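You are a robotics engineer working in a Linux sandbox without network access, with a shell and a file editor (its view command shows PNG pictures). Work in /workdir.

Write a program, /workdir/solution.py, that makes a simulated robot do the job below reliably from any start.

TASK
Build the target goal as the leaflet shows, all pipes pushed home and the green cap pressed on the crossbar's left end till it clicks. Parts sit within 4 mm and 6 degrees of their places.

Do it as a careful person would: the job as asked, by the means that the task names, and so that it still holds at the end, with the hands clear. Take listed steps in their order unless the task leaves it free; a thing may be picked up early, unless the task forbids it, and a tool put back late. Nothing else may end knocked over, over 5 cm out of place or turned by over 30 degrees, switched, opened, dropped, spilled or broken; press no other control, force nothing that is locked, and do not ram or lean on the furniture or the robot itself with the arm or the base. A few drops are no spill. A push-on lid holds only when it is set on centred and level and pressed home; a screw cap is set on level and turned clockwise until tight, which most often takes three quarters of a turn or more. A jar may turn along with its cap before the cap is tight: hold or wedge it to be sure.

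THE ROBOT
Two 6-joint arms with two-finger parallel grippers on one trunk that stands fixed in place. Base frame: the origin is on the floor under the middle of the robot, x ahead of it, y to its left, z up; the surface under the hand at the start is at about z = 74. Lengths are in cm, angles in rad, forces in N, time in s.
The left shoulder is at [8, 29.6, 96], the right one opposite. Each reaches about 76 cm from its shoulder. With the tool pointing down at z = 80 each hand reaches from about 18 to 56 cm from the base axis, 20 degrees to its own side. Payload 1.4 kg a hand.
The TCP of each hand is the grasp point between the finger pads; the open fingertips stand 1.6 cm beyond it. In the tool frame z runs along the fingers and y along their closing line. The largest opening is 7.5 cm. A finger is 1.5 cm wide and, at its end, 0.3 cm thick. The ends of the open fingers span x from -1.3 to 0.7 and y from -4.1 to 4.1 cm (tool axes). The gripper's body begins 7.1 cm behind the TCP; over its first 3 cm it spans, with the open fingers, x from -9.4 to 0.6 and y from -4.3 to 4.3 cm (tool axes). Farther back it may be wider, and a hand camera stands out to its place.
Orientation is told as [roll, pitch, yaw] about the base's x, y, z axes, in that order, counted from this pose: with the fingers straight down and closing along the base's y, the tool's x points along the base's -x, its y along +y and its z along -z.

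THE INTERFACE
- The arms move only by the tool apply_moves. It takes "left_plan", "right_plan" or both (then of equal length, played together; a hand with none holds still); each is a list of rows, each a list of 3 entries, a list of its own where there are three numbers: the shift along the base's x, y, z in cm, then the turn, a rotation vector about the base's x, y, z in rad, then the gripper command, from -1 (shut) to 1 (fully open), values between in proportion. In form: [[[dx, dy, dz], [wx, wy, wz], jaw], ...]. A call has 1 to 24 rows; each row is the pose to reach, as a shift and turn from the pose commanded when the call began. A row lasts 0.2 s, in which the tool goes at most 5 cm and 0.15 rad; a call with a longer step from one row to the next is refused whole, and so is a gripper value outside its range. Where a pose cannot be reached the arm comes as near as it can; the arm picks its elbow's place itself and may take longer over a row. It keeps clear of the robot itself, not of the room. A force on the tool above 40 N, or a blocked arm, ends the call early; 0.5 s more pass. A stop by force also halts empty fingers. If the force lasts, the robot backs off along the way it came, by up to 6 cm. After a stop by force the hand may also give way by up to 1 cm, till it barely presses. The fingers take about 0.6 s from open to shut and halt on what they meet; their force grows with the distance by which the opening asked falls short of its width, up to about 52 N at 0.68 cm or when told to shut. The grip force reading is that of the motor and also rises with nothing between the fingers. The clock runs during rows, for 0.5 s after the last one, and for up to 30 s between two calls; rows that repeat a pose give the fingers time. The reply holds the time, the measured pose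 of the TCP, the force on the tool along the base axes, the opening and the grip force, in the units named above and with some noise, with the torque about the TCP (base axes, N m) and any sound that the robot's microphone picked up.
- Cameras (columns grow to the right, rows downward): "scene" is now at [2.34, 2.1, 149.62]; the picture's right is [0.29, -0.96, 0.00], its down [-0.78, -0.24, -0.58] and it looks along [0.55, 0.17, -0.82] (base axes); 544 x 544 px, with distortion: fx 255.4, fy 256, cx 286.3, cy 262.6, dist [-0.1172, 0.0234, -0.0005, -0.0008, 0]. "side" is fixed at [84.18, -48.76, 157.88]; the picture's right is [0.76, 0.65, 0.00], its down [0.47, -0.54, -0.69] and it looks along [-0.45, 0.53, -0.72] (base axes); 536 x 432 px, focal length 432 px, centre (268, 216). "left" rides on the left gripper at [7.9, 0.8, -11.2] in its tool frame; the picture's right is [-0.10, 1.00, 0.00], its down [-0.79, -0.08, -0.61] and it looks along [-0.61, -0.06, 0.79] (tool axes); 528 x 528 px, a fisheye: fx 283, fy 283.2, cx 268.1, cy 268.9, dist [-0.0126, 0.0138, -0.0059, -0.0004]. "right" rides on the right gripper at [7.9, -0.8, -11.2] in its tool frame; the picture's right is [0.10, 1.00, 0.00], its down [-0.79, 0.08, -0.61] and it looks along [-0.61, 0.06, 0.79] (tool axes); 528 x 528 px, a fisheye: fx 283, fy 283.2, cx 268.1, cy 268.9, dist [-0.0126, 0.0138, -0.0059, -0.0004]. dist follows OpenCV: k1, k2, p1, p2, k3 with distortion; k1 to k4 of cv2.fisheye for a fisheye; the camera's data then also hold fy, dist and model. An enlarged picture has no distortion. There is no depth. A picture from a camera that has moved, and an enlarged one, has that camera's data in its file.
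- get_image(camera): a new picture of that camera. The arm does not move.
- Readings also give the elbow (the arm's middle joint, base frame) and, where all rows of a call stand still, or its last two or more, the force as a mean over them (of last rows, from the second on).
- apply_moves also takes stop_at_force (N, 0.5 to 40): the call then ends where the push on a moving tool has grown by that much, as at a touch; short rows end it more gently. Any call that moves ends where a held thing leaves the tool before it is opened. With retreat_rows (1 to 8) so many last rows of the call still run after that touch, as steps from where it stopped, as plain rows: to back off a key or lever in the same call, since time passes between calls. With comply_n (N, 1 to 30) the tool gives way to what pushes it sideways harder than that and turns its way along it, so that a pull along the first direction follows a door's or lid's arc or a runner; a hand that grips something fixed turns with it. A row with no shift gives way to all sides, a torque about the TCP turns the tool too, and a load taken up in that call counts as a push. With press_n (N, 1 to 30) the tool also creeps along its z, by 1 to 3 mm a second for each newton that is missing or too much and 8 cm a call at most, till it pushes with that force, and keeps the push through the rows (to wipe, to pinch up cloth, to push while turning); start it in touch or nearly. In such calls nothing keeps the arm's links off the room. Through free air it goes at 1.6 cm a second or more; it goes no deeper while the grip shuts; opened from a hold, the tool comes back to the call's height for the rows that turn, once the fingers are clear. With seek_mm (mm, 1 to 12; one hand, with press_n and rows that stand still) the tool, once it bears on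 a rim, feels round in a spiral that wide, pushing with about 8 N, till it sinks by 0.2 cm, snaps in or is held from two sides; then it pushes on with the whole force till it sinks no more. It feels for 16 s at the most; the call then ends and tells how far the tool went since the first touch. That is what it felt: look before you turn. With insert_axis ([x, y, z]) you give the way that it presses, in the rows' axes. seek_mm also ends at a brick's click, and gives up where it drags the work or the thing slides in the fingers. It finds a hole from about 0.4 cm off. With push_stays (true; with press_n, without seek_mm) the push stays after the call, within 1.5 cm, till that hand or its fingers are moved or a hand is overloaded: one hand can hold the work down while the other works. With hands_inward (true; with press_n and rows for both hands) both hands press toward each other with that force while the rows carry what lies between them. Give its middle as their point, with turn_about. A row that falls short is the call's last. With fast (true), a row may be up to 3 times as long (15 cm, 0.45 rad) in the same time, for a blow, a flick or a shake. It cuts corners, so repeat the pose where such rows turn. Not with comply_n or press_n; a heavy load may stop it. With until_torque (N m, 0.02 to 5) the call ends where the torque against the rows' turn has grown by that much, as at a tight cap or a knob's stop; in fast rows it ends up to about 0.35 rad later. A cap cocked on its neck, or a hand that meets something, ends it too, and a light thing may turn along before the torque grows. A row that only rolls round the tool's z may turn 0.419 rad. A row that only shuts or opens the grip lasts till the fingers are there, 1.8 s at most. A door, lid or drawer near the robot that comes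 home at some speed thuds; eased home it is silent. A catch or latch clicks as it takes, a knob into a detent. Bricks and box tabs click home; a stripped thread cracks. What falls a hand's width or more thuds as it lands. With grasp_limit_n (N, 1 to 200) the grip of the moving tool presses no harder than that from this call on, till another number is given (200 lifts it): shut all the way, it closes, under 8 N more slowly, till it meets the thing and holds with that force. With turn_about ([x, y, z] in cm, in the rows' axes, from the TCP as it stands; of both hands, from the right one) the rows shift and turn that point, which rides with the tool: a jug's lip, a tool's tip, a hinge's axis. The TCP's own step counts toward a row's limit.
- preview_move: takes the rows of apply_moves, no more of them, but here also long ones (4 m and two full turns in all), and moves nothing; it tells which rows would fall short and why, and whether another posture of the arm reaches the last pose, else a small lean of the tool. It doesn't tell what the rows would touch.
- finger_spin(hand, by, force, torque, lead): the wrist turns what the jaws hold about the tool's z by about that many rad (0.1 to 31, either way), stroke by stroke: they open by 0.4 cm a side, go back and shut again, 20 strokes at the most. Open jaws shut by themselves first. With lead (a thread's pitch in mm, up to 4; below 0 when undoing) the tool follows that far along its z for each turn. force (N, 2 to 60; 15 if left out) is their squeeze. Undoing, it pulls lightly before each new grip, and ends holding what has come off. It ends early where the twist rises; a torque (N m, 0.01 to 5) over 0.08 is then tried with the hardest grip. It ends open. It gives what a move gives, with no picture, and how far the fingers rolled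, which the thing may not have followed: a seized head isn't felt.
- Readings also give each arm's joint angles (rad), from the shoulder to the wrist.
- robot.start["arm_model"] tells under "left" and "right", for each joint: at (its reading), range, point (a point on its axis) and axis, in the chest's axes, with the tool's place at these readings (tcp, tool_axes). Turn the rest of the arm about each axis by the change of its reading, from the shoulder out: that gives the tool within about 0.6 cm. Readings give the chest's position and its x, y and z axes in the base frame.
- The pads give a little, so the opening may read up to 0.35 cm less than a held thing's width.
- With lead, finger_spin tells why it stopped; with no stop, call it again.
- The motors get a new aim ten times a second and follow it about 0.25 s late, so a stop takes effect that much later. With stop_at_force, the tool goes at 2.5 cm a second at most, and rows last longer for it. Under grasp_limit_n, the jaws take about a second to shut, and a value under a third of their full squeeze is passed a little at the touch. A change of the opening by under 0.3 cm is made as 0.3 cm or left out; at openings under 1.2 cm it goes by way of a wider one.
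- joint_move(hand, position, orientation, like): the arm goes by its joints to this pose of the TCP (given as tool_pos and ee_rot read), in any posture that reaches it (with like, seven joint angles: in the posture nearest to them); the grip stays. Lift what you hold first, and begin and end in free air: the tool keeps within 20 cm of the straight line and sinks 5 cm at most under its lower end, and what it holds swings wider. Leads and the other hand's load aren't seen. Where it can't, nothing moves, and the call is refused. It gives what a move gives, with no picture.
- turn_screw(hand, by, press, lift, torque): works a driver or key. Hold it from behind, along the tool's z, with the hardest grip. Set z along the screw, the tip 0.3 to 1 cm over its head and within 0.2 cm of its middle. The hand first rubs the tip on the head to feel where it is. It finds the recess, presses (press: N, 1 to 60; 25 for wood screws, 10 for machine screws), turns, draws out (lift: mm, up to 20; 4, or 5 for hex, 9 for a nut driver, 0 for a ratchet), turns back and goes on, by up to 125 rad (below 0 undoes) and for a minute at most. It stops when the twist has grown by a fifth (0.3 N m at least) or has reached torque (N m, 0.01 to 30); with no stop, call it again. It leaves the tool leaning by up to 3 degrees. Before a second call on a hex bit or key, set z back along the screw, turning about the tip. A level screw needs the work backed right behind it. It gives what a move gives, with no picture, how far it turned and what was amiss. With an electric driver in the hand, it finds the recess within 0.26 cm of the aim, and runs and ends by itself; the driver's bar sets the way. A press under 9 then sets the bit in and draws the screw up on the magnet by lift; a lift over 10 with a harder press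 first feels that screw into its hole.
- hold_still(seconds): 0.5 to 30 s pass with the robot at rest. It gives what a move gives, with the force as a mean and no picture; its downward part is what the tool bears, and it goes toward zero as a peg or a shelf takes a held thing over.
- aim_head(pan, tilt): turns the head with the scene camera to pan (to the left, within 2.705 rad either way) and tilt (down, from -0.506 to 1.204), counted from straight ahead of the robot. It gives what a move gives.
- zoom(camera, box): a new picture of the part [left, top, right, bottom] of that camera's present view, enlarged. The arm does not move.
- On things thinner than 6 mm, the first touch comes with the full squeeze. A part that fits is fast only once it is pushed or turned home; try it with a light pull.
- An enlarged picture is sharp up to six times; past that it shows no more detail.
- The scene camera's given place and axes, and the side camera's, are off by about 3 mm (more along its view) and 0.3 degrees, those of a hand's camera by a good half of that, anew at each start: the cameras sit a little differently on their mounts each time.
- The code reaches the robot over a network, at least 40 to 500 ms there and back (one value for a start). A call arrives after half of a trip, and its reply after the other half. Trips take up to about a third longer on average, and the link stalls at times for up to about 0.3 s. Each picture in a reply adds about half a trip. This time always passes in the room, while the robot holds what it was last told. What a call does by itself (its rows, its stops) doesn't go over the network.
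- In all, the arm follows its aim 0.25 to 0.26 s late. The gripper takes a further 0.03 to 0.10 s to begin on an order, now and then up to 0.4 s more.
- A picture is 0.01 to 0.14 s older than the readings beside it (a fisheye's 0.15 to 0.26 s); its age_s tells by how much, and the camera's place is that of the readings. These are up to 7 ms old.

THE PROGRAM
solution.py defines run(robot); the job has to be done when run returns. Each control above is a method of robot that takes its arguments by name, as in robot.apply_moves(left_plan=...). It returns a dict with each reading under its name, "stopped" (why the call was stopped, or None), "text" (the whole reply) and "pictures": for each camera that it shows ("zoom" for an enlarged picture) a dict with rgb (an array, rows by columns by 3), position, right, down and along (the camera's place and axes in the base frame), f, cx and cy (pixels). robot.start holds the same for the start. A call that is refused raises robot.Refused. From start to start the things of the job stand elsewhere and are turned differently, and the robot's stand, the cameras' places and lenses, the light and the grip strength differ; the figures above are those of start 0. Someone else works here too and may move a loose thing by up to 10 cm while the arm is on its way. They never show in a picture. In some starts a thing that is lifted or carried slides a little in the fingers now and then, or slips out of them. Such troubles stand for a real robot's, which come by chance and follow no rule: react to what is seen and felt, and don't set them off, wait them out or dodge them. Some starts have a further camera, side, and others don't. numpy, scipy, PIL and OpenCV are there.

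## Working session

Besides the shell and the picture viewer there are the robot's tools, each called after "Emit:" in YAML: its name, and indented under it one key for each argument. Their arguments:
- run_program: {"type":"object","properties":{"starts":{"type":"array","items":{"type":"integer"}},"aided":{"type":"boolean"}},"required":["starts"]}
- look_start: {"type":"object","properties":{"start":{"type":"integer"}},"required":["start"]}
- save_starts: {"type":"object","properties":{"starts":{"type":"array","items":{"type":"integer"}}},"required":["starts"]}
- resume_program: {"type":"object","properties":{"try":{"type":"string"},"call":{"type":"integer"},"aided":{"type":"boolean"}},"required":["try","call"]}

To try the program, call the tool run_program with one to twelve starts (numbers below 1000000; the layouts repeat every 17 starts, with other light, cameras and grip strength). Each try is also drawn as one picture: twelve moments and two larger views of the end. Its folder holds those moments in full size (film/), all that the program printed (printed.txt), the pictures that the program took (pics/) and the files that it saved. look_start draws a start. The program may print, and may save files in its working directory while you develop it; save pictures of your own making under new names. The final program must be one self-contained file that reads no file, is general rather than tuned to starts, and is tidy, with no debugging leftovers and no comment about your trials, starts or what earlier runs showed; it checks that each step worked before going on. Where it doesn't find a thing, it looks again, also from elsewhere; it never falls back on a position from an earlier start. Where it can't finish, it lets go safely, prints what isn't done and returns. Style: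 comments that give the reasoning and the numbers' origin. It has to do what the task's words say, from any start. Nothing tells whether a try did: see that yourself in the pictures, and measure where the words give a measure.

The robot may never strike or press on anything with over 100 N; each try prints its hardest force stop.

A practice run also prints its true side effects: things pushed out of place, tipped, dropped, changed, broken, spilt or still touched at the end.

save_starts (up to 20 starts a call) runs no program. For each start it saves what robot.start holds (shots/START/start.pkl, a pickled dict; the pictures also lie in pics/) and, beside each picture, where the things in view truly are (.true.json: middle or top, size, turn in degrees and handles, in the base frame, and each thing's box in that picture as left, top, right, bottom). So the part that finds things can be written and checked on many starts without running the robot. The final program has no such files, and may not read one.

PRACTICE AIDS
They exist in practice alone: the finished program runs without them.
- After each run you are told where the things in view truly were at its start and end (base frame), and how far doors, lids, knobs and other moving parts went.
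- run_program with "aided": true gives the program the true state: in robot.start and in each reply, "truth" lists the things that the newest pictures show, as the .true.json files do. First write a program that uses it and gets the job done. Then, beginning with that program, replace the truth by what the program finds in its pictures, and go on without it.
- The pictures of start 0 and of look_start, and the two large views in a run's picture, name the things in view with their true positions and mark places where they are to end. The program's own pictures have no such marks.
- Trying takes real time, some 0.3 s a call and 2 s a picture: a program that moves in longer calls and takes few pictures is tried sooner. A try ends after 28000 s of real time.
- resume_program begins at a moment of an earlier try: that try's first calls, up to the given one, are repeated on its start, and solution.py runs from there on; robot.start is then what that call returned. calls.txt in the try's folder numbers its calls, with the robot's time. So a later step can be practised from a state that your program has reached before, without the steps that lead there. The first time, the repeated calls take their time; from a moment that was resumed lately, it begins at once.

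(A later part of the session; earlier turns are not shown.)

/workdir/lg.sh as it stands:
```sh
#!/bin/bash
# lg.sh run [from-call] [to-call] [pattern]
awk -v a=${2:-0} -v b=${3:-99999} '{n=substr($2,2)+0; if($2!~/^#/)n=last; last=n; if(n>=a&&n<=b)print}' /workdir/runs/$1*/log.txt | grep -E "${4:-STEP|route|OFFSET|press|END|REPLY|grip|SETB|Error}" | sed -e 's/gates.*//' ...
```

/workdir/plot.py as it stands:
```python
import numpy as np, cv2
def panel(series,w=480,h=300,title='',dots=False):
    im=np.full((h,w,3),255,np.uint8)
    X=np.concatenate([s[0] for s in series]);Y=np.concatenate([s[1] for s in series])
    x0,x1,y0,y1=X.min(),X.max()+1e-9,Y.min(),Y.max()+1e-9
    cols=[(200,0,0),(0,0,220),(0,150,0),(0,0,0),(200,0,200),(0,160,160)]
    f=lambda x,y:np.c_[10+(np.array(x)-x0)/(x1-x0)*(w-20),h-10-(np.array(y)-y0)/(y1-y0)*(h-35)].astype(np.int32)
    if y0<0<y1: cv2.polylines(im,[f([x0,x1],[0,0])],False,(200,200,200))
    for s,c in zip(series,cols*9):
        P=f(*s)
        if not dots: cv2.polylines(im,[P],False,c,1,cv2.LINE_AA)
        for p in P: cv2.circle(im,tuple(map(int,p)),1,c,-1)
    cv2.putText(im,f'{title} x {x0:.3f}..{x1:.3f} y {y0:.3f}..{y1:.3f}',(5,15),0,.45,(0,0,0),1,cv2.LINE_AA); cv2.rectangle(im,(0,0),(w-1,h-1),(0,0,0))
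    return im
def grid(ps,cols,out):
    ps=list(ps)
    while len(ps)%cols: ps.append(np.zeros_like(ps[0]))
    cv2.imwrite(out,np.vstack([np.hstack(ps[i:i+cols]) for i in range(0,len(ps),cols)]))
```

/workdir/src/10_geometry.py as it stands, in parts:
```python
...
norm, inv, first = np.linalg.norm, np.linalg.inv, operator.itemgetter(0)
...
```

View /workdir/tmp/m.png

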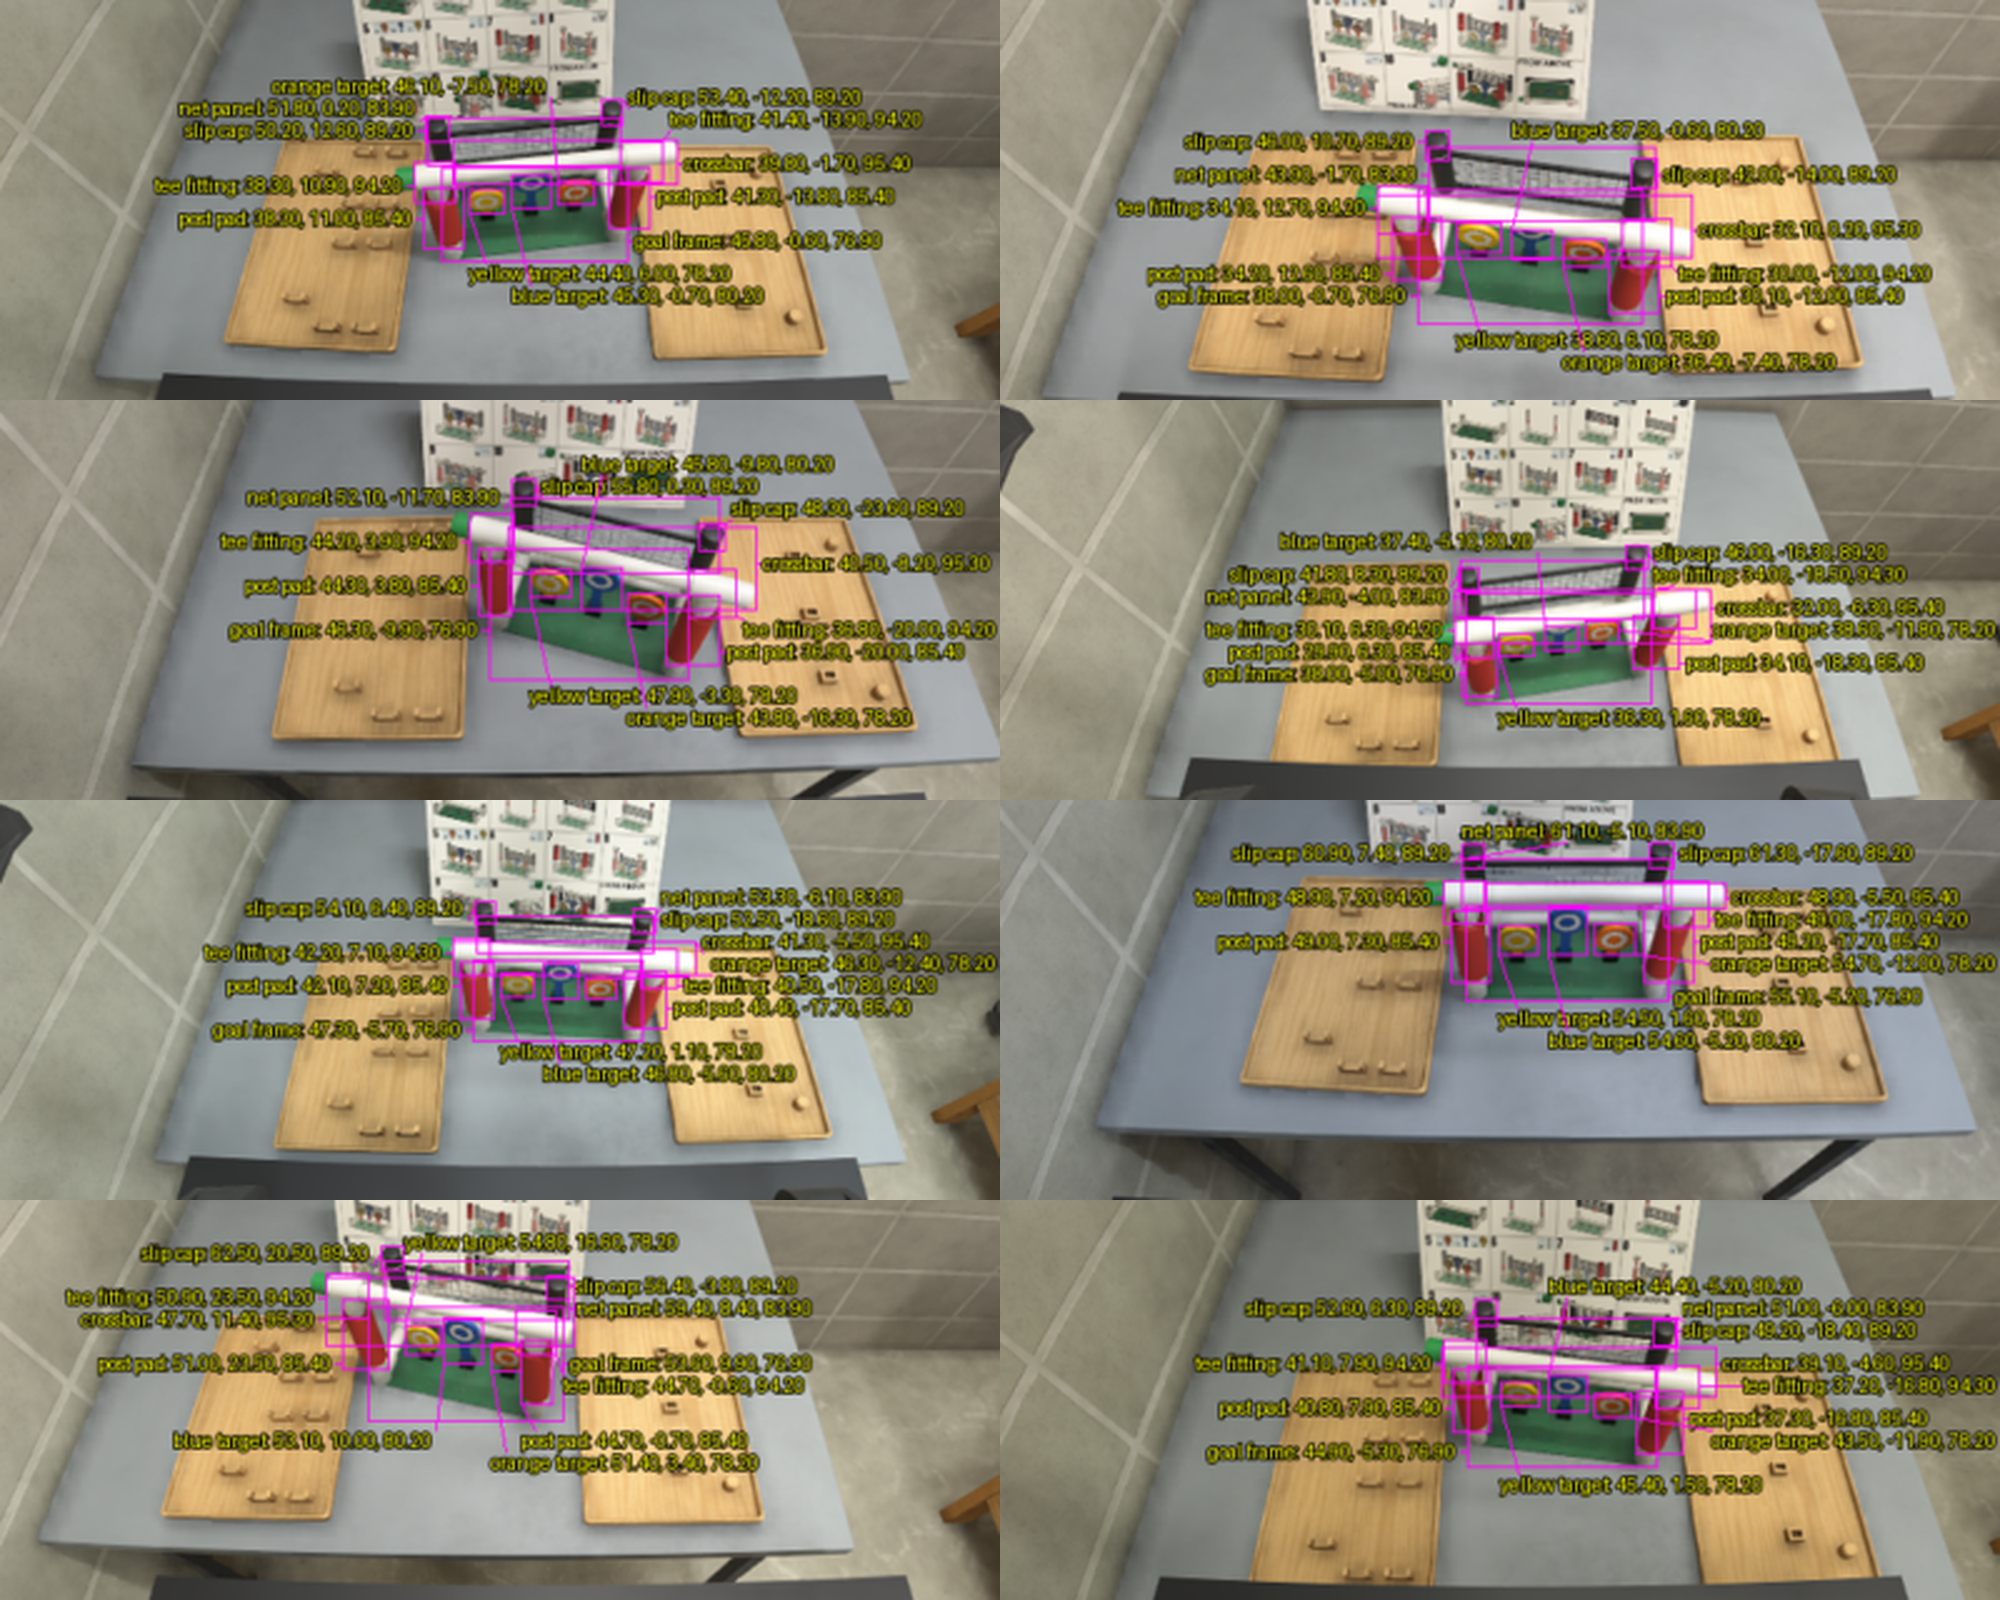

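```bash
cd /workdir; cat > tmp/ev.py <<'E'
import numpy as np,sys
np.set_printoptions(precision=2,suppress=True)
# line: start frame(x y) yaw|nan capL capR teeL teeR bar
for l in sys.stdin:
    v=[float(x) for x in l.replace(',',' ').split()]
    if not v: continue
    n,f,yaw,p=v[0],np.array(v[1:3]),v[3],np.array(v[4:]).reshape(-1,2)
    if np.isnan(yaw): y=p[0]-p[1]; y/=np.linalg.norm(y)
    else: a=np.radians(yaw+90); y=np.array([-np.sin(a),np.cos(a)])
    R=np.array([[y[1],-y[0]],y]); q=(p-f)@R.T-np.array([(6,12.5),(6,-12.5),(-6,12.5),(-6,-12.5),(-6,-.12)])
    print(int(n),*q,'max %.2f'%np.linalg.norm(q,axis=1).max())
E
python3 tmp/ev.py <<'E'
103 45.8 -0.6 nan 50.2 12.6 53.4 -12.2 38.3 10.9 41.4 -13.9 39.8 -1.7
104 38 -0.7 nan 46 10.7 42 -14 34.1 12.7 30 -12 32.1 0.2
105 46.3 -9.9 nan 55.8 0.3 48.3 -23.6 44.2 3.9 36.8 -20 40.5 -8.2
107 38 -5 nan 41.8 8.3 46 -16.3 30.1 6.3 34 -18.5 32 -6.3
108 47.3 -5.7 nan 54.1 6.4 52.5 -18.6 42.2 7.1 40.5 -17.8 41.3 -5.5
111 55.1 -5.2 nan 60.9 7.4 61.3 -17.6 48.9 7.2 49 -17.8 48.9 -5.5
114 53.6 9.9 nan 62.5 20.5 56.4 -3.8 50.9 23.5 44.7 -0.6 47.7 11.4
117 44.9 -5.3 nan 52.6 6.3 49.2 -18.4 41.1 7.9 37.2 -16.8 39.1 -4.6
E
W=230 ./lg.sh 036_start117 1060 1290 "GAUGE|SETB|grip|move" | head -70
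```

```text
103 [0.05 0.03] [0.05 0.02] [ 0.03 -0.13] [-0.07 -0.13] [-0.09 -0.2 ] max 0.22
104 [0.07 0.03] [0.07 0.01] [0.01 0.1 ] [-0.09  0.07] [0.03 0.07] max 0.11
105 [0.01 0.08] [0.01 0.03] [-0.14  0.04] [-0.04  0.02] [-0.04  0.01] max 0.14
107 [-0.02 -0.03] [-0.02  0.01] [ 0.11 -0.03] [-0.21 -0.13] [-0.13 -0.15] max 0.25
108 [0.01 0.01] [ 0.01 -0.04] [ 0.09 -0.05] [-0.01 -0.01] [-0.   -0.06] max 0.11
111 [0.   0.01] [0. 0.] [-0. -0.] [-0.3 -0. ] [-0.2  -0.08] max 0.30
114 [ 0.05 -0.05] [ 0.05 -0.11] [0.07 0.03] [-0.08  0.15] [-0.09  0.14] max 0.17
117 [0.05 0.04] [0.05 0.11] [0.44 0.06] [-0.06  0.06] [0.16 0.02] max 0.44
#1061 move right 42 [ 40.83 -26.64 88.99] err [-0.24 -0.21 0.19] dq [-1521 -344 322 590 -1570 538] e [ -7 -13 8 5 2 -1] F [ 2. -1. 0.]
#1065 move right 19 [ 23.07 -33.03 132.24] err [-0.43 0.09 0.51] dq [ 47 -871 -831 672 681 49] e [-63 -3 -18 5 -69 3] F [-0. 0. -0.]
#1067 move left 32 [ 26.47 -17.95 97.55] err [-0.08 -0.12 0.06] dq [ 1350 840 858 -1559 182 260] e [ 2 1 -2 -1 -3 -3] F [-0. 0. -0.]
#1069 GAUGE tee [-0.31 0.17 0. ]
#1071 move left 32 [ 24.2 32.47 131.69] err [ 0. -0.16 0.06] dq [-1362 -842 -858 1565 -188 -261] e [ -9 2 -5 3 -20 -3] F [ 1. -0. -1.]
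#1073 move right 16 [ 33.16 -17.58 99.38] err [-0.32 0.45 0.48] dq [ 499 526 704 -174 -377 -974] e [ 2 -13 -1 6 -27 -4] F [-0. -0. -1.]
#1075 move right 1 [ 33.27 -18.11 99.11] err [-0.25 -0.03 0.23] dq [ -9 21 -6 4 22 -13] e [ -8 -2 -6 17 -17 -1] F [ 0. 0. -0.]
#1076 move right 5 [ 34.04 -16.22 95.11] err [-0.15 -0.31 0.11] dq [ 76 52 116 -207 37 71] e [-10 -6 1 11 -5 -2] F [ 0. -1. 0.]
#1078 move right 1 [ 34.18 -16.03 95.2 ] err [ 0.01 -0.18 0.21] dq [ 12 9 -2 -10 1 3] e [-7 -9 2 1 -3 2] F [ 0. 1. -1.]
#1080 grip right (0, 200) 2.87 51.7
#1082 move left 24 [43.11 -8.82 99.62] err [ 0.33 0.02 -0.07] dq [ 748 1042 436 -1089 -916 -670] e [ 0 5 -10 9 16 2] F [ 2. -1. -0.]
#1084 GAUGE tee [-0.43 0.17 0. ]
#1096 GAUGE tee [-0.45 0.04 0. ]
#1108 GAUGE tee [-0.44 -0.01 0. ]
#1120 GAUGE tee [-0.43 0.13 0. ]
#1132 GAUGE tee [-0.45 0.25 0. ]
#1133 grip right (4.67,) 4.67 0.0
#1134 move right 4 [ 34.14 -18.63 99.75] err [-0.09 0.07 0.51] dq [ -68 -54 -105 189 -23 -71] e [-10 -12 -3 5 -24 -4] F [ 0. -0. -0.]
#1136 move left 24 [ 24.04 32.43 131.67] err [-0.15 -0.2 0.04] dq [ -735 -1050 -420 1077 924 672] e [23 -4 0 2 13 -4] F [0. 0. 0.]
#1138 move right 20 [ 44.46 -24.72 89.07] err [-0.16 0.02 0.22] dq [-369 628 -225 -210 -256 708] e [ 1 -20 20 -14 3 -4] F [ 2. -0. -1.]
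#1141 move right 20 [ 23.15 -32.99 132.33] err [-0.35 0.12 0.61] dq [ -28 -1110 -475 402 730 306] e [-25 -5 -15 -3 -33 -9] F [-0. -0. -1.]
#1143 move left 32 [ 27.61 -18.36 97.62] err [-0.02 -0.02 0.09] dq [ 1337 875 823 -1558 160 261] e [ -3 -2 -1 2 -10 0] F [ 1. -0. 0.]
#1145 GAUGE tee [-0.18 0.24 0. ]
#1147 move left 32 [ 24.16 32.36 131.56] err [-0.03 -0.27 -0.07] dq [-1336 -868 -821 1554 -160 -256] e [23 -8 11 -7 11 4] F [-1. 1. -0.]
#1149 move right 16 [ 34.18 -19.33 98.75] err [-0.12 0.01 0.5 ] dq [ 275 461 850 -298 -685 -1133] e [-14 -5 -7 16 -30 -9] F [ 1. -1. 1.]
#1151 move right 1 [ 34.06 -19.37 98.43] err [-0.34 -0.02 0.19] dq [ 9 25 -11 1 19 11] e [ -9 -7 2 16 -19 -9] F [ 0. -0. 0.]
#1152 move right 5 [ 35.08 -16.34 95.16] err [-0.18 -0.05 0.14] dq [ 116 54 94 -242 58 138] e [-4 -5 0 10 -7 -3] F [-0. 1. 0.]
#1154 move right 1 [ 35.39 -16.67 95.25] err [ 0.13 -0.29 0.21] dq [-4 6 -3 -5 2 4] e [-12 -4 -2 4 -6 -3] F [-0. 0. -1.]
#1156 move right 1 [ 35.13 -16.56 95.16] err [-0.13 -0.22 0.13] dq [17 7 -1 2 6 0] e [-7 -7 1 8 -2 7] F [-1. -0. -1.]
#1158 grip right (0, 200) 2.87 51.9
#1160 move left 27 [ 45.17 -12.18 95.49] err [ 0.08 -0.03 0.19] dq [ 826 1431 -248 -349 -793 -1259] e [-2 -4 4 -8 -6 0] F [-1. 0. -0.]
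#1162 GAUGE tee [-0.23 0.38 -0. ]
#1174 GAUGE tee [-0.32 0.09 0. ]
#1186 GAUGE tee [-0.3 0.08 0. ]
#1198 GAUGE tee [-0.3 0.06 0. ]
#1210 GAUGE tee [-0.49 0.12 0. ]
#1222 GAUGE tee [-0.6 0.25 0. ]
#1223 grip right (4.67,) 4.67 0.1
#1224 move right 3 [ 35.02 -20.15 99.25] err [-0.11 0.17 0.53] dq [-108 -46 -96 226 -41 -131] e [ -6 -7 -7 10 -24 -3] F [-0. 0. -0.]
#1226 move left 27 [ 24.13 32.49 131.44] err [-0.08 -0.1 -0.19] dq [ -809 -1418 232 365 810 1257] e [28 -2 2 7 25 -1] F [ 0. -1. 0.]
#1228 move right 20 [ 45.07 -25.41 88.98] err [-0.23 -0. 0.18] dq [-194 689 -392 -82 17 853] e [ 0 -28 34 -27 1 -2] F [0. 1. 0.]
#1231 move right 20 [ 22.95 -33.29 132.38] err [-0.51 -0.17 0.68] dq [ -15 -1134 -440 387 728 320] e [-72 -4 -21 2 -66 -11] F [-0. -1. 1.]
#1233 move left 31 [ 28.38 -19.08 97.7 ] err [ 0.01 -0.09 0.16] dq [ 1301 901 782 -1555 136 253] e [ -3 0 -4 1 -12 -3] F [ 0. 0. -0.]
#1235 GAUGE tee [-0.03 0.3 -0. ]
#1237 move left 30 [ 24. 32.3 131.73] err [-0.2 -0.3 0.1] dq [-1324 -899 -780 1547 -149 -249] e [26 -8 3 -2 13 2] F [-0. 1. -0.]
#1239 move right 16 [ 35.71 -19.27 99.45] err [-0.17 -0.04 0.46] dq [ 456 610 620 -140 -377 -1043] e [-16 -9 -4 13 -31 -11] F [0. 1. 0.]
#1241 move right 1 [ 35.91 -19.4 99.07] err [-0.4 -0.02 0.08] dq [ 2 48 -38 29 12 -52] e [ -4 -6 3 13 -12 1] F [ 0. -0. -0.]
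#1242 move right 5 [ 36.7 -17.28 95.33] err [-0.18 -0.05 0.25] dq [ 68 46 112 -199 29 68] e [-3 -7 -3 12 -6 -6] F [0. 1. 0.]
#1244 move right 1 [ 36.75 -17.37 95.2 ] err [-0.13 -0.1 0.12] dq [ -6 6 2 -10 -5 -4] e [ -9 -5 3 4 -14 -2] F [0. 1. 0.]
#1246 move right 1 [ 36.53 -17.48 95.12] err [-0.27 -0.22 0.03] dq [ 8 17 -14 14 6 -2] e [-6 -5 4 10 -4 -2] F [ 1. 0. -0.]
#1248 move right 1 [ 36.8 -17.28 95.12] err [-0.05 -0.04 0.04] dq [ 4 11 -11 -6 0 0] e [-4 -2 2 1 -7 0] F [0. 1. 0.]
#1250 grip right (0, 200) 2.87 52.4
#1252 move left 35 [ 27.34 -12.59 91.47] err [-0. 0.05 0.06] dq [ 1246 855 1199 -1838 -244 -1263] e [ -2 -1 6 -11 -4 3] F [ 0. 0. -0.]
#1254 GAUGE tee [ 0.43 0.09 -0. ]
#1266 GAUGE tee [ 0.39 0.07 -0. ]
#1278 GAUGE tee [-0.01 -0.02 0. ]
#1279 grip right (4.67,) 4.67 0.1
#1280 move right 3 [ 35.51 -19.62 99.42] err [-0.02 0.01 0.47] dq [ -70 -27 -127 192 -13 -79] e [ -9 -10 -4 5 -18 -5] F [-0. 1. -0.]
#1282 move left 36 [ 24.03 32.58 131.61] err [-0.17 -0.02 -0.02] dq [-1263 -845 -1207 1851 232 1259] e [19 -9 9 -4 20 -4] F [ 0. -1. -1.]
#1284 move right 16 [ 23.01 -33.39 131.67] err [-0.43 -0.26 -0. ] dq [-340 -660 -524 18 523 1151] e [-114 -2 -10 16 -109 -17] F [-1. 0. -1.]
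```

```bash
cd /workdir; ls -lt exp | head -30; grep -l -i "straighten\|lean" exp/* tmp/*.py; cat src/50_arm.py
```

```text
total 60
-rw-r--r-- 1 agent agent  702 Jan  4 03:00 g2.py
-rw-r--r-- 1 agent agent 1297 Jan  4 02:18 g1.py
-rw-r--r-- 1 agent agent  722 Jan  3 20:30 f1.py
-rw-r--r-- 1 agent agent  806 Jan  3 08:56 f2.py
-rw-r--r-- 1 agent agent  246 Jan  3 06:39 s1.py
-rw-r--r-- 1 agent agent 1785 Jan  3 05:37 e6.py
-rw-r--r-- 1 agent agent  778 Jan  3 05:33 e8.py
-rw-r--r-- 1 agent agent 1080 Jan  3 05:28 e7.py
-rw-r--r-- 1 agent agent 2676 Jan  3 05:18 e5.py
-rw-r--r-- 1 agent agent 2409 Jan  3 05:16 e4.py
-rw-r--r-- 1 agent agent 2954 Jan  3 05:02 e3.py
-rw-r--r-- 1 agent agent 1675 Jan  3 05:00 e2.py
-rw-r--r-- 1 agent agent 1808 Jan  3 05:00 kin.py
-rw-r--r-- 1 agent agent  808 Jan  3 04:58 e1.py
-rw-r--r-- 1 agent agent 1337 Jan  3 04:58 base.py
exp/f1.py
tmp/e1.py
# ======================================================================================
# The arms. Each joint is a soft spring with dry friction, so the program keeps its own
# account of the joint angles that it has commanded, and leads each joint by its friction.
# ======================================================================================

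STIFFNESS = np.array([80, 80, 80, 10, 10, 10.0])     # N m per rad, from pushes on the table
# Friction makes a moving joint trail its command: rad at no load, and more per N m of weight.
FRICTION = np.array([[8.9, 7.5, 8.0, 12.7, 15.0, 16.0], [0, 1.75, 1.32, 8.5, 20, 0]]) / 1000
DROOP = np.array([0, -0.31, -0.39, -0.8, -10, 0]) / 1000     # rad per N m, whichever way it goes
SCATTER = np.array([2.1, 3.4, 5.0, 3.6, 2.4, 2.5]) / 1000   # of where a moved joint comes to rest
PLAY = np.array([0.145, 0.045, 0.01, 0.055, 0.075, 0.065]) * DEG   # between motor and link
LEVERS = np.array([45, 45, 35, 24, 20, 12.0])        # about how far a rad moves the hand
WANDER = sigmas(0.07, 0.12 * DEG)    # what the model of an arm's errors leaves unexplained
FULL_OPENING = 7.5


class Setback(Exception):
    """A move or step did not work out; it may on another try."""


class Arm(Chain):
    """Where a hand truly is. `value` holds the arm's errors, which the filter learns: a small
    motion each of base and tool, and for each joint an offset, a gain, its sag and its play."""

    def __init__(self, belief, start, name):
        model = start["arm_model"][name]
        super().__init__(model, np.array(start["chest position"]))
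        self.belief, self.name = belief, name
        self.command = self.motors = self.at_start = np.array(model["at"])[JOINTS]
        self.adrift = False              # a stop has changed the command to something unknown
        self.slack = np.zeros(6)         # where each motor is in its play, from -1 to 1
        self.sticking = np.zeros((2, 6))     # friction met lately beyond the model's, down and up
        self.value = np.vstack([np.zeros((5, 6)), -PLAY])
        self.slot = belief.add(self, np.r_[sigmas(0.4, 0.012), sigmas(0.3, 0.02),
                                           np.repeat([0.03, 0.008, 0.004, 0.0005], 6)])
        self.hand = Node(belief, np.eye(4), WANDER, self)
        mount = inv(self.forward(self.motors)) @ camera_pose(start["pictures"][name])
        self.camera = Node(belief, mount, sigmas(0.17, 0.17 * DEG), self.hand)
        self.palm = palm_shape(mount)
        self.palm_skin = skin_of(self.palm, 2.5)
        self.outline = np.vstack([self.palm[0].corners, self.palm[-1].b, 1.6 * Z])
        self.jaw = FULL_OPENING          # the opening asked for
        self.part, self.width = None, 0.0    # what it holds, and how wide that is
        self.anchor = self.motors        # the posture in which it took hold
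        self._pose = None, None
        self.read(start)

    @staticmethod
    def moved(value, step):
        return value + step.reshape(6, 6)

    def causes(self, q, slack):
        return np.array([np.ones(6), q - self.at_start, self.weight(q), slack])

    def read(self, reply):
        motors = np.array(reply[self.name + "_joint angles"])[JOINTS]
        change, self.motors = motors - self.motors, motors
        self.slack = np.clip(self.slack + change / PLAY, -1, 1)
        self.present_causes = self.causes(motors, self.slack)
        self.opening = reply[self.name + "_opening"]
        self.force = np.array(reply.get(self.name + "_mean force", reply[self.name + "_force"]))
        if change.any():
            self.hand.fade(np.exp(-0.04 - 2 * norm(change)), WANDER)
            self.sticking *= np.exp(-2 * norm(change))

    @property
    def q(self):
        """The true angles of the links."""
        return self.motors + np.sum(self.present_causes * self.value[2:], axis=0)

    def motors_for(self, q, slack):
        return q - np.sum(self.causes(q + self.motors - self.q, slack) * self.value[2:], axis=0)

    def _errors(self):
        base, tool = self.value[:2]
        return shift(base[:3]) @ turn(base[3:], self.base), pose(tool[:3], rot(tool[3:]))

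    @property
    def pose(self):
        key = self.value.tobytes() + self.present_causes.tobytes()
        if self._pose[0] != key:
            base, tool = self._errors()
            self._pose = key, base @ self.forward(self.q) @ tool
        return self._pose[1]

    def tool_at(self, q):
        base, tool = self._errors()
        return base @ self.forward(q) @ tool @ self.hand.value

    def posture_for(self, T):
        base, tool = self._errors()
        return self.inverse(inv(base) @ T @ inv(tool @ self.hand.value))

    def twists(self, q, about):
        """Shift of a point of the hand, and its turn, per turn of each joint."""
        _, points, axes = self.links(q)
        return np.concatenate([np.cross(axes, about - points), axes], -1).swapaxes(-1, -2)

    def motion(self):
        G, twists = np.zeros((6, len(self.belief.P))), self.twists(self.q, np.zeros(3))
        G[:, self.slot] = np.hstack([adjoint(shift(self.base)), adjoint(self.pose),
                                     *(twists * cause for cause in self.present_causes)])
        return G

    def bodies(self, q=None):
        """The gripper and the limbs, each as a pose and solids."""
        q = self.q if q is None else q
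        limbs = [Tube(a - unit(b - a) * r * 0.8, b + unit(b - a) * r * 0.8, r) for a, b, r in self.limbs(q)]
        return [(self.tool_at(q), self.palm + fingers_shape(round(self.opening, 1))), (np.eye(4), limbs)]

    def holds(self):
        """Whether the fingers have stopped at the width of the part; the pads give a little."""
        return abs(self.opening + 0.1 - self.width) < 0.45

    def aim(self, motors, way=0):
        """The command that takes joints to these readings going up (1) or down (-1), or holds them (0)."""
        weight = self.weight(motors)
        friction = FRICTION[0] + FRICTION[1] * np.abs(weight) + np.where(way < 0, *self.sticking)
        return motors + DROOP * weight + way * friction

    def strain(self, q, force, at):
        """What to add to the commands so that the hand pushes with this force at a point."""
        return force @ self.twists(q, at)[..., :3, :] / 100 / STIFFNESS

    def strength(self, q, way, at):
        """The hardest push (N) at a point. The robot takes an arm for blocked, and stops it, once
        its command lies much more than 22 cm or 0.62 rad ahead of it."""
        lead = np.sum(self.twists(q, self.forward(q)[..., None, :3, 3]) * self.strain(q, way, at)[..., None, :], -1)
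        return 1 / np.maximum(norm(lead[..., :3], axis=-1) / 22, norm(lead[..., 3:], axis=-1) / 0.62)


class Rig:
    """The robot: both arms, and the calls that move them."""

    def __init__(self, robot):
        self.robot, self.belief = robot, Belief()
        self.left, self.right = self.arms = [Arm(self.belief, robot.start, n) for n in ("left", "right")]
        self.setbacks, self.clicked = 0, False       # in the present step

    def other(self, arm):
        return self.right if arm is self.left else self.left

    def read(self, reply):
        for arm in self.arms:
            arm.read(reply)
        self.clicked |= any(sound in reply["text"] for sound in ("click", "snap"))
        return reply

    def send(self, commands, **options):
        """Plays joint commands, equally many for each arm named, as rows of tool poses."""
        for arm in commands:
            if arm.adrift:
                self.resync(arm)
        plans = {arm: np.vstack([arm.command, rows]) for arm, rows in commands.items()}
        steps = [[gap(A, B) for A, B in itertools.pairwise(arm.forward(rows))] for arm, rows in plans.items()]
        pieces = (np.array(steps) / (4.4, 0.13)).max(axis=(0, 2)).astype(int) + 1   # a row's limits
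        for arm, rows in plans.items():
            plans[arm] = np.vstack([np.linspace(a, b, n + 1)[1:] for a, b, n in zip(rows, rows[1:], pieces)])
        for done in range(0, pieces.sum(), 24):
            arguments = {}
            for arm, rows in plans.items():
                start, rows = arm.forward(arm.command), rows[done:done + 24]
                arguments[arm.name + "_plan"] = [
                    [(T[:3, 3] - start[:3, 3]).tolist(), rotvec(T[:3, :3] @ start[:3, :3].T).tolist(),
                     float(2 * arm.jaw / FULL_OPENING - 1)] for T in arm.forward(rows)]
                arm.command = rows[-1]
            reply = self.read(self.robot.apply_moves(**arguments, **options))
            if reply["stopped"] or "out of reach" in reply["text"]:
                for arm in plans:
                    arm.command, arm.adrift = arm.motors, True
                raise Setback(reply["stopped"] or "the arm fell short")

    def follow(self, arm, postures):
        """Moves through link postures, a row each, and leaves the joints without strain."""
        postures = np.atleast_2d(postures)
        steps = np.diff(np.vstack([arm.q, postures]), axis=0)
        ways = np.sign(steps) * (np.abs(steps) > 1e-4)
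        slack, rows = arm.slack, [arm.aim(arm.motors, 0.7 * ways[0])]
        for q, way in zip(postures, ways):
            slack = np.where(way == 0, slack, way)
            motors = arm.motors_for(q, slack)
            rows.append(arm.aim(motors, way))
        before = arm.motors
        self.send({arm: rows + [rows[-1], arm.aim(motors)]})
        # A joint that stuck, or fell short by more than chance, is led farther next time.
        short = (motors - arm.motors) * way
        short *= np.abs(short) / (np.abs(short) + 2 * SCATTER) + 0.5 * (np.abs(arm.motors - before) < 0.0015)
        arm.sticking = np.clip(arm.sticking + short * [way < 0, way > 0], -FRICTION[0], 2 * FRICTION[0])

    def glide(self, arm, goal, step=1.5):
        """Moves the tool along a straight line, or as good as straight, by `step` a row."""
        start = arm.hand.pose
        length, angle = gap(start, goal)
        n = int(max(length / step, angle / 0.08)) + 1
        line = np.array([between(start, goal, (k + 1) / n) for k in range(n)])
        postures = np.clip(arm.posture_for(line), arm.low + 0.04, arm.high - 0.04)
        if (np.array(list(map(gap, arm.tool_at(postures), line))) > (0.8, 0.06)).any():
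            raise Setback("a straight move is out of reach")
        self.follow(arm, postures)

    def grip(self, arm, opening, squeeze=200):
        arm.jaw = min(opening, FULL_OPENING)
        self.send({arm: [arm.aim(arm.motors)] * 5}, grasp_limit_n=squeeze)

    def resync(self, arm):
        """Makes the command known again after a stop: joint_move sets it outright."""
        T = arm.forward(arm.motors)
        angles = Rotation.from_matrix(T[:3, :3] @ DOWN).as_euler("xyz")
        like = np.insert(arm.motors, 2, 0)
        command = arm.motors
        self.read(self.robot.joint_move(hand=arm.name, position=T[:3, 3].tolist(),
                                        orientation=angles.tolist(), like=like.tolist()))
        arm.command, arm.adrift = command, False
```

```bash
cd /workdir; cat exp/f1.py; cat exp/f2.py; cat replay.py; cat dev.py | head -40; for d in runs/0[12]*; do n=$(grep -c GAUGE $d/log.txt 2>/dev/null); [ "$n" -gt 0 ] 2>/dev/null && echo -n "$d:$n "; done
```

```text
def experiment(robot,job,tag):
    if job is None:
        job=Worker(robot); job.persist(job.prepare); tag=0
        Image.fromarray(np.uint8(np.clip(job.snap('scene',[apply(job.leaflet.pose,(3,-9,5))],13).rgb,0,255))).save('leaflet.jpg')
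        checkpoint(job,0)
    for p,(n,k) in zip(job.parts,kit()): p.kind=k; p.__dict__.setdefault('was_lost',False)
    for i,(name,seat) in enumerate(job.steps()):
        if i<tag: continue
        log('STEP',i,name)
        if not job.persist(job.add,name,seat): break
        side(job,job.frame.centre+8*Z,20); truth_report(job)
        checkpoint(job,i+1)
    else:
        for top in job.fitted('black cap')+job.fitted('tee'): job.persist(job.straighten,top)
    finish(job)
_si=Seat.__init__
Seat.__init__=lambda s,f,m,*a,**k:_si(s,f,m,*a,**k) if m else None
TRIES=3
def experiment(robot,job,tag):
    if job is None:
        job=Worker(robot); job.prepare(); tag=0
        Image.fromarray(np.uint8(np.clip(job.snap('scene',[apply(job.leaflet.pose,(3,-9,5))],13).rgb,0,255))).save('leaflet.jpg')
        checkpoint(job,0)
    for p,(n,k) in zip(job.parts,kit()): p.kind=k
    for i,(name,seat) in enumerate(job.steps()):
        if i<tag or name not in('long pipe','tee','crossbar','green cap'): continue
        log('STEP',i,name)
        job.complete(name,seat)
        side(job,job.frame.centre+8*Z,20); truth_report(job)
        checkpoint(job,i+1)
    for a in job.arms: job.park(a)
    job.review(job.snap('scene',[job.frame.centre+8*Z],20)); truth_report(job); log('DONE')
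"""replay.py run from_call stop1,stop2,...  : replays recorded replies through the run's own code; pickles the job just before the given calls"""
import os; os.environ.setdefault('OPENBLAS_NUM_THREADS','1')
import sys,glob,json,pickle,numpy as np
from PIL import Image
def picmap(d):
    calls,_=pickle.load(open(d+'/calls.pkl','rb'))
    fs=sorted([f for f in glob.glob(d+'/pics/*.json') if not os.path.basename(f).startswith('000_')],key=lambda f:int(os.path.basename(f).split('_')[0]))
    ns=[c[0] for c in calls if c[3]['pictures']]
    return calls,dict(zip(ns,fs[len(fs)-len(ns):]))
if __name__=='__main__':
    d=os.path.abspath(glob.glob('runs/'+sys.argv[1]+'*')[0]); stops=[int(x) for x in sys.argv[2].split(',')]
    calls,pm=picmap(d); calls={c[0]:c for c in calls}
    G={'__name__':'sol'}; exec(compile(open(d+'/solution_used.py').read(),'sol','exec'),G)
    os.makedirs('tmp/rp',exist_ok=True); os.chdir('tmp/rp')
    class Done(BaseException): pass
    J=[None]
    class Fake:
        start=pickle.load(open(d+'/start.pkl','rb'))
        class Refused(Exception): pass
        def __getattr__(s,name):
            def f(**k):
                n=G['Tap'].n+1
                if n in stops:
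                    G['_P'](open('../st_%s_%d.pkl'%(sys.argv[1],n),'wb')).dump((J[0],n,0)); stops.remove(n)
                    if not stops or any(n<c<min(stops) for c in cps): raise Done
                c=calls[n]; assert c[1]==name,(n,name,c[1])
                r=dict(c[3]); r['pictures']={a:dict(v,rgb=np.array(Image.open(pm[n][:-4]+'png').convert('RGB'))) for a,v in r['pictures'].items()}
                return r
            return f
    cps=[int(f[-8:-4]) for f in glob.glob(d+'/cp_*.pkl')]
    G['Room'].study=G['Room'].study.__closure__[2].cell_contents
    if os.environ.get('HOOK'): exec(open('/workdir/'+os.environ['HOOK']).read(),G)
    while stops:
        tap=G['Tap'](Fake()); c=[c for c in cps if c<min(stops)]
        if c: J[0],G['Tap'].n,tag=G['_load'](d+'/cp_%04d.pkl'%max(c),tap); job=J[0]
        else:
            job=tag=None; init=G['Worker'].__init__
            def i2(s,r): init(s,r); J[0]=s
            G['Worker'].__init__=i2
        try: G['experiment'](tap,job,tag)
        except Done: pass
import os
os.environ.setdefault('OPENBLAS_NUM_THREADS','1')
import glob,json,pickle,sys,time
from PIL import Image
for _f in sorted(glob.glob('/workdir/src/*.py')): exec(compile(open(_f).read(),_f,'exec'))
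from mont import mont
from plot import panel,grid
np.set_printoptions(precision=3,suppress=True,linewidth=200)
def loadpic(f):
    f=f.replace('.png','').replace('.json','')
    d=json.load(open(f+'.json')); d['rgb']=np.array(Image.open(f+'.png').convert('RGB')); return d
def overlay(view,sets,k=2,extra=()):
    im=cv2.resize(np.clip(view.rgb,0,255).astype(np.uint8),None,fx=k,fy=k,interpolation=cv2.INTER_CUBIC)
    for e in sets:
        if not len(e): continue
        off,w=e.match(2.5)
        for p,o,ww in zip(e.uv,off,w):
            cv2.circle(im,tuple(np.round(((p+.5)*k-.5)*8).astype(int).tolist()),8,(0,255,0) if ww>0 and abs(o)<1.2 else (255,0,255),-1,cv2.LINE_AA,3)
    for T,solids in extra:
        eye=apply(inv(T),view.camera.pose[:3,3])
        for s in solids:
            for pts,*_ in s.edges(eye,.15):
                for p in view.pixels(apply(T,pts)):
                    if np.abs(p).max()<2000: cv2.circle(im,tuple(np.round((p+.5)*k-.5).astype(int).tolist()),0,(0,255,255),-1)
    return im

def loadcp(f):
    u=pickle.Unpickler(open(f,'rb')); u.persistent_load=lambda n: None if n=='TAP' else globals()[n]; job=u.load()[0]; [p.__dict__.setdefault('was_lost',False) for p in job.parts]; return job
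def gname(g):
    R=g.tool[:3,:3]
    if abs(g.width-2.83)<.01 and abs(R[0,2])>.01:
        p=apply(g.tool,(-.2,0,0)); b=-p[0]/R[0,2]; return '(p%d b%.2f h%.2f)'%(round(np.degrees(np.arctan2(R[0,2],-R[2,2]))),b,p[2]+b*R[2,2])
    return 'at%s z%s x%s w%.1f'%(g.tool[:3,3].round(1),R[:,2].round(1),R[:,0].round(1),g.width)
from replay import picmap
def rundir(r): return glob.glob('runs/'+r+'*')[0]
runs/021_start58:5 runs/022_start38:5 runs/022_start43:5 runs/022_start80:4 runs/023_start49:10 runs/023_start51:17 runs/023_start52:14 runs/024_start57:13 runs/024_start59:13 runs/025_start61:16 runs/025_start62:8 runs/025_start64:12 runs/025_start65:9 runs/025_start70:4 runs/026_start68:9 runs/026_start75:12 runs/026_start76:9 runs/026_start82:10 runs/026_start84:16 
```

```bash
cd /workdir; for d in runs/02[3-6]*; do [ -f $d/log.txt ] || continue; echo -n "$(basename $d): "; awk '/GAUGE/{f=1} f' $d/log.txt | grep -E "GAUGE tee|grip.*\(0|grip.*\(4|TRUE tee" | sed -E -e 's/.*GAUGE tee//' -e 's/.*grip.*\(0.*/{/' -e 's/.*grip.*\(4.*/}/' -e 's/.*TRUE tee/T/' -e 's/yaw.*//' -e 's/ +-?0\. +\]/]/' | tr -s ' ' | tr -d '\n'; echo; done; grep -n "def face" -A42 src/70_plan.py
```

```text
023_start49:  [-0.13 0.09] [ 0.14 0.27]{ [ 0.04 0.26] [ 0.1 0.2] [ 0.07 0.21] [ 0.02 0.11] [ 0.02 0.03]} [-0.04 0.02]T [-6.06 12.62 20.2 ] T [ -6.15 -12.45 20.2 ] 
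023_start50: 
023_start51:  [-0.29 -0.14] [-0.3 -0.14] [-0.33 -0.15] [-0.3 -0.16]{ [-0.4 -0.11] [-0.31 -0.06] [-0.12 -0.02] [-0.05 -0.]} [-0.01 -0.13] [-0.11 0.23]{ [ 0.01 0.18] [ 0.08 0.2] [ 0.04 0.15] [ 0.09 0.]} [ 0.08 0.02]T [ -5.89 -12.62 20.2 ] T [-6.05 12.35 20.2 ] 
023_start52:  [-0.48 0.01]{ [-0.24 -0.04] [-0.31 -0.02] [-0.13 -0.06] [-0.05 -0.08]} [ 0.1 0.09] [-0.12 0.44]{ [-0.12 0.38] [-0.03 0.35] [-0.02 0.31] [ 0.05 0.04]} [-0.08 0.08]T [ -6.06 -12.45 20.2 ] T [-6.02 12.53 20.2 ] 
024_start53: 
024_start57:  [-0.28 0.07]{ [-0.18 0.14] [-0.19 0.1] [ 0. 0.05]} [-0.01 0.05] [-0.16 0.37]{ [-0.14 0.31] [-0.1 0.31] [-0.1 0.28] [ 0.04 -0.03]} [-0.04 0.02]T [ -5.97 -12.52 20.2 ] T [-6.04 12.5 20.2 ] 
024_start59:  [-0.19 0.08]{ [-0.22 0.06] [-0.1 0.11] [ 0.05 0.02]} [ 0.06 0.11] [-0.08 0.31]{ [-0.03 0.24] [-0.02 0.26] [-0.02 0.24] [ 0.03 -0.]} [ 0. -0.04]T [ -6.13 -12.58 20.2 ] T [-6.01 12.52 20.2 ] 
024_start67: 
025_start61:  [-0.3 0.15]{ [-0.25 0.08] [-0.25 0.14] [-0.13 0.1] [-0.01 0.04]} [-0.02 -0.08] [ 0.09 0.29]{ [ 0.05 0.25] [ 0.07 0.21] [ 0.08 0.2] [ 0.09 0.1] [ 0.08 0.06] [ 0.07 0.01]} [-0. 0.03]T [ -5.93 -12.49 20.2 ] T [-6.03 12.44 20.2 ] 
025_start62:  [-0.26 0.]{ [-0.16 0.] [-0.2 0.04] [-0.01 0.03]} [-0.03 0.06] [-0.09 0.15]T [ -6.05 -12.35 20.2 ] T [-6.09 12.51 20.2 ] 
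025_start64:  [-0.2 -0.09]{ [-0.16 0.01] [-0.16 0.07] [ 0.01 0.01]} [-0.06 -0.09] [ 0.02 0.28]{ [-0.07 0.21] [-0.06 0.16] [ 0.01 0.06]} [ 0.01 0.01]T [-6.15 12.43 20.2 ] T [ -6.05 -12.48 20.2 ] 
025_start65:  [ 0.26 0.05]{ [ 0.25 -0.01] [ 0.25 0.03] [ 0.14 0.07] [ 0.02 0.04]} [-0.08 0.04] [ 0.15 0.03]T [ -5.82 -12.46 20.2 ] T [-6.23 12.48 20.2 ] 
025_start70:  [-0.16 -0.11] [ 0.14 0.]T [ -5.94 -12.38 20.2 ] T [-6.11 12.4 20.2 ] 
025_start84: 
026_start68: {} [-0.15 -0.12] [-0.1 0.08]T [ -6.2 -12.41 20.2 ] T [-6.14 12.38 20.2 ] 
026_start75:  [-0.24 0.12]{ [ 0.01 0.05]} [-0. 0.12] [-0.15 0.53]{ [-0.2 0.46] [-0.03 0.3] [ 0.06 0.13] [ 0.09 0.05] [ 0.05 -0.05]} [ 0.05 -0.]T [ -6.1 -12.5 20.2] T [-6. 12.6 20.2] 
026_start76: {} [-0.13 0.05] [-0.12 0.08]T [ -6.14 -12.48 20.2 ] T [-6.21 12.51 20.2 ] 
026_start78: 
026_start82:  [-0.13 0.05] [ 0.09 0.23]{ [ 0.06 0.29] [ 0.14 0.15] [ 0.14 0.16] [ 0.1 0.13] [ 0.03 0.07]} [-0.14 0.09]T [ -6.23 -12.43 20.2 ] T [-6.13 12.49 20.2 ] 
026_start84: {} [-0.13 0.05] [ 0.02 0.35]{ [-0.12 0.35] [-0.03 0.34] [ 0.02 0.27] [ 0.12 0.01] [ 0.14 -0.07] [-0.03 -0.07]} [-0.13 -0.04]T [ -6.22 -12.59 20.2 ] T [-6.08 12.61 20.2 ] 
320:    def face(self, arm, point, avoid, also=(), lowest=80):
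321-        """Takes an arm to where its camera sees a point well, if possible across the directions
322-        to `avoid`, clear of `also` too and above the height `lowest`. Tells whether it could."""
323-        yaw, dip, distance, up, aside, roll = np.array(list(itertools.product(
324-            np.arange(-150, 151, 15) * DEG, np.array([12, 25, 40, 60]) * DEG, (19, 25, 33, 44),
325-            (-0.3, 0.05), (-0.45, 0, 0.45), (-1.2, 0, 1.2)))).T
326-        # The line of sight passes the fingertips on the camera's side, so they hide nothing.
327-        sights = tool_axes(yaw, np.pi / 2 - dip)
328-        R = sights @ spin(Z, roll) @ spin(-Y, up) @ spin(X, aside)
329-        eyes = point - distance[:, None] * sights[..., 2]
330-        q = arm.posture_for(pose(eyes - R @ arm.camera.value[:3, 3], R))
331-        leeway = arm.leeway(q)
332-        costs = distance / 25 + 0.1 / np.maximum(leeway, 0.01) + np.abs(dip - 0.4) + 0.3 * np.abs(aside)
333-        costs += 2.5 * np.sum((sights[..., 2] @ unit(np.atleast_2d(avoid)).T) ** 2, axis=1)
334-        costs += self.setbacks * np.cos(2 * yaw + 4 * dip + self.rng.uniform(0, 7)) / 4     # try elsewhere
335-        obstacles = self.obstacles(arms=[self.other(arm)])
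336-        blockers = [(*obstacle, 0.2) for obstacle in obstacles]
337-        # The point lies within a part, so it is places just in front of it that have to be in sight.
338-        marks = np.array([(0, 0, -3.5), (1, 1.3, -3.5), (1, -1.3, -3.5), (-1.5, 0, -3.5)])
339-        order = [k for k in np.argsort(costs) if leeway[k] > 0.12]
340-        cut_off = []
341-        for some in (order[k:k + 30] for k in range(0, len(order), 30)):
342-            for k, room in zip(some, self.clearance(arm, q[some], arm.jaw, [*obstacles, *also])):
343-                hopeless = len(cut_off) > 4 or any(norm(eyes[k] - eye) < 12 for eye in cut_off)
344-                if (hopeless or (room < (2.4, lowest, lowest)).any()
345-                        or hidden(point + marks @ sights[k].T, eyes[k], blockers).any()):
346-                    continue
347-                postures = self.path(arm, q[k], effort=2)
348-                if postures is not None:
349-                    self.follow(arm, postures)
350-                    return True
351-                cut_off.append(eyes[k])
352-        return False
353-
354-
```

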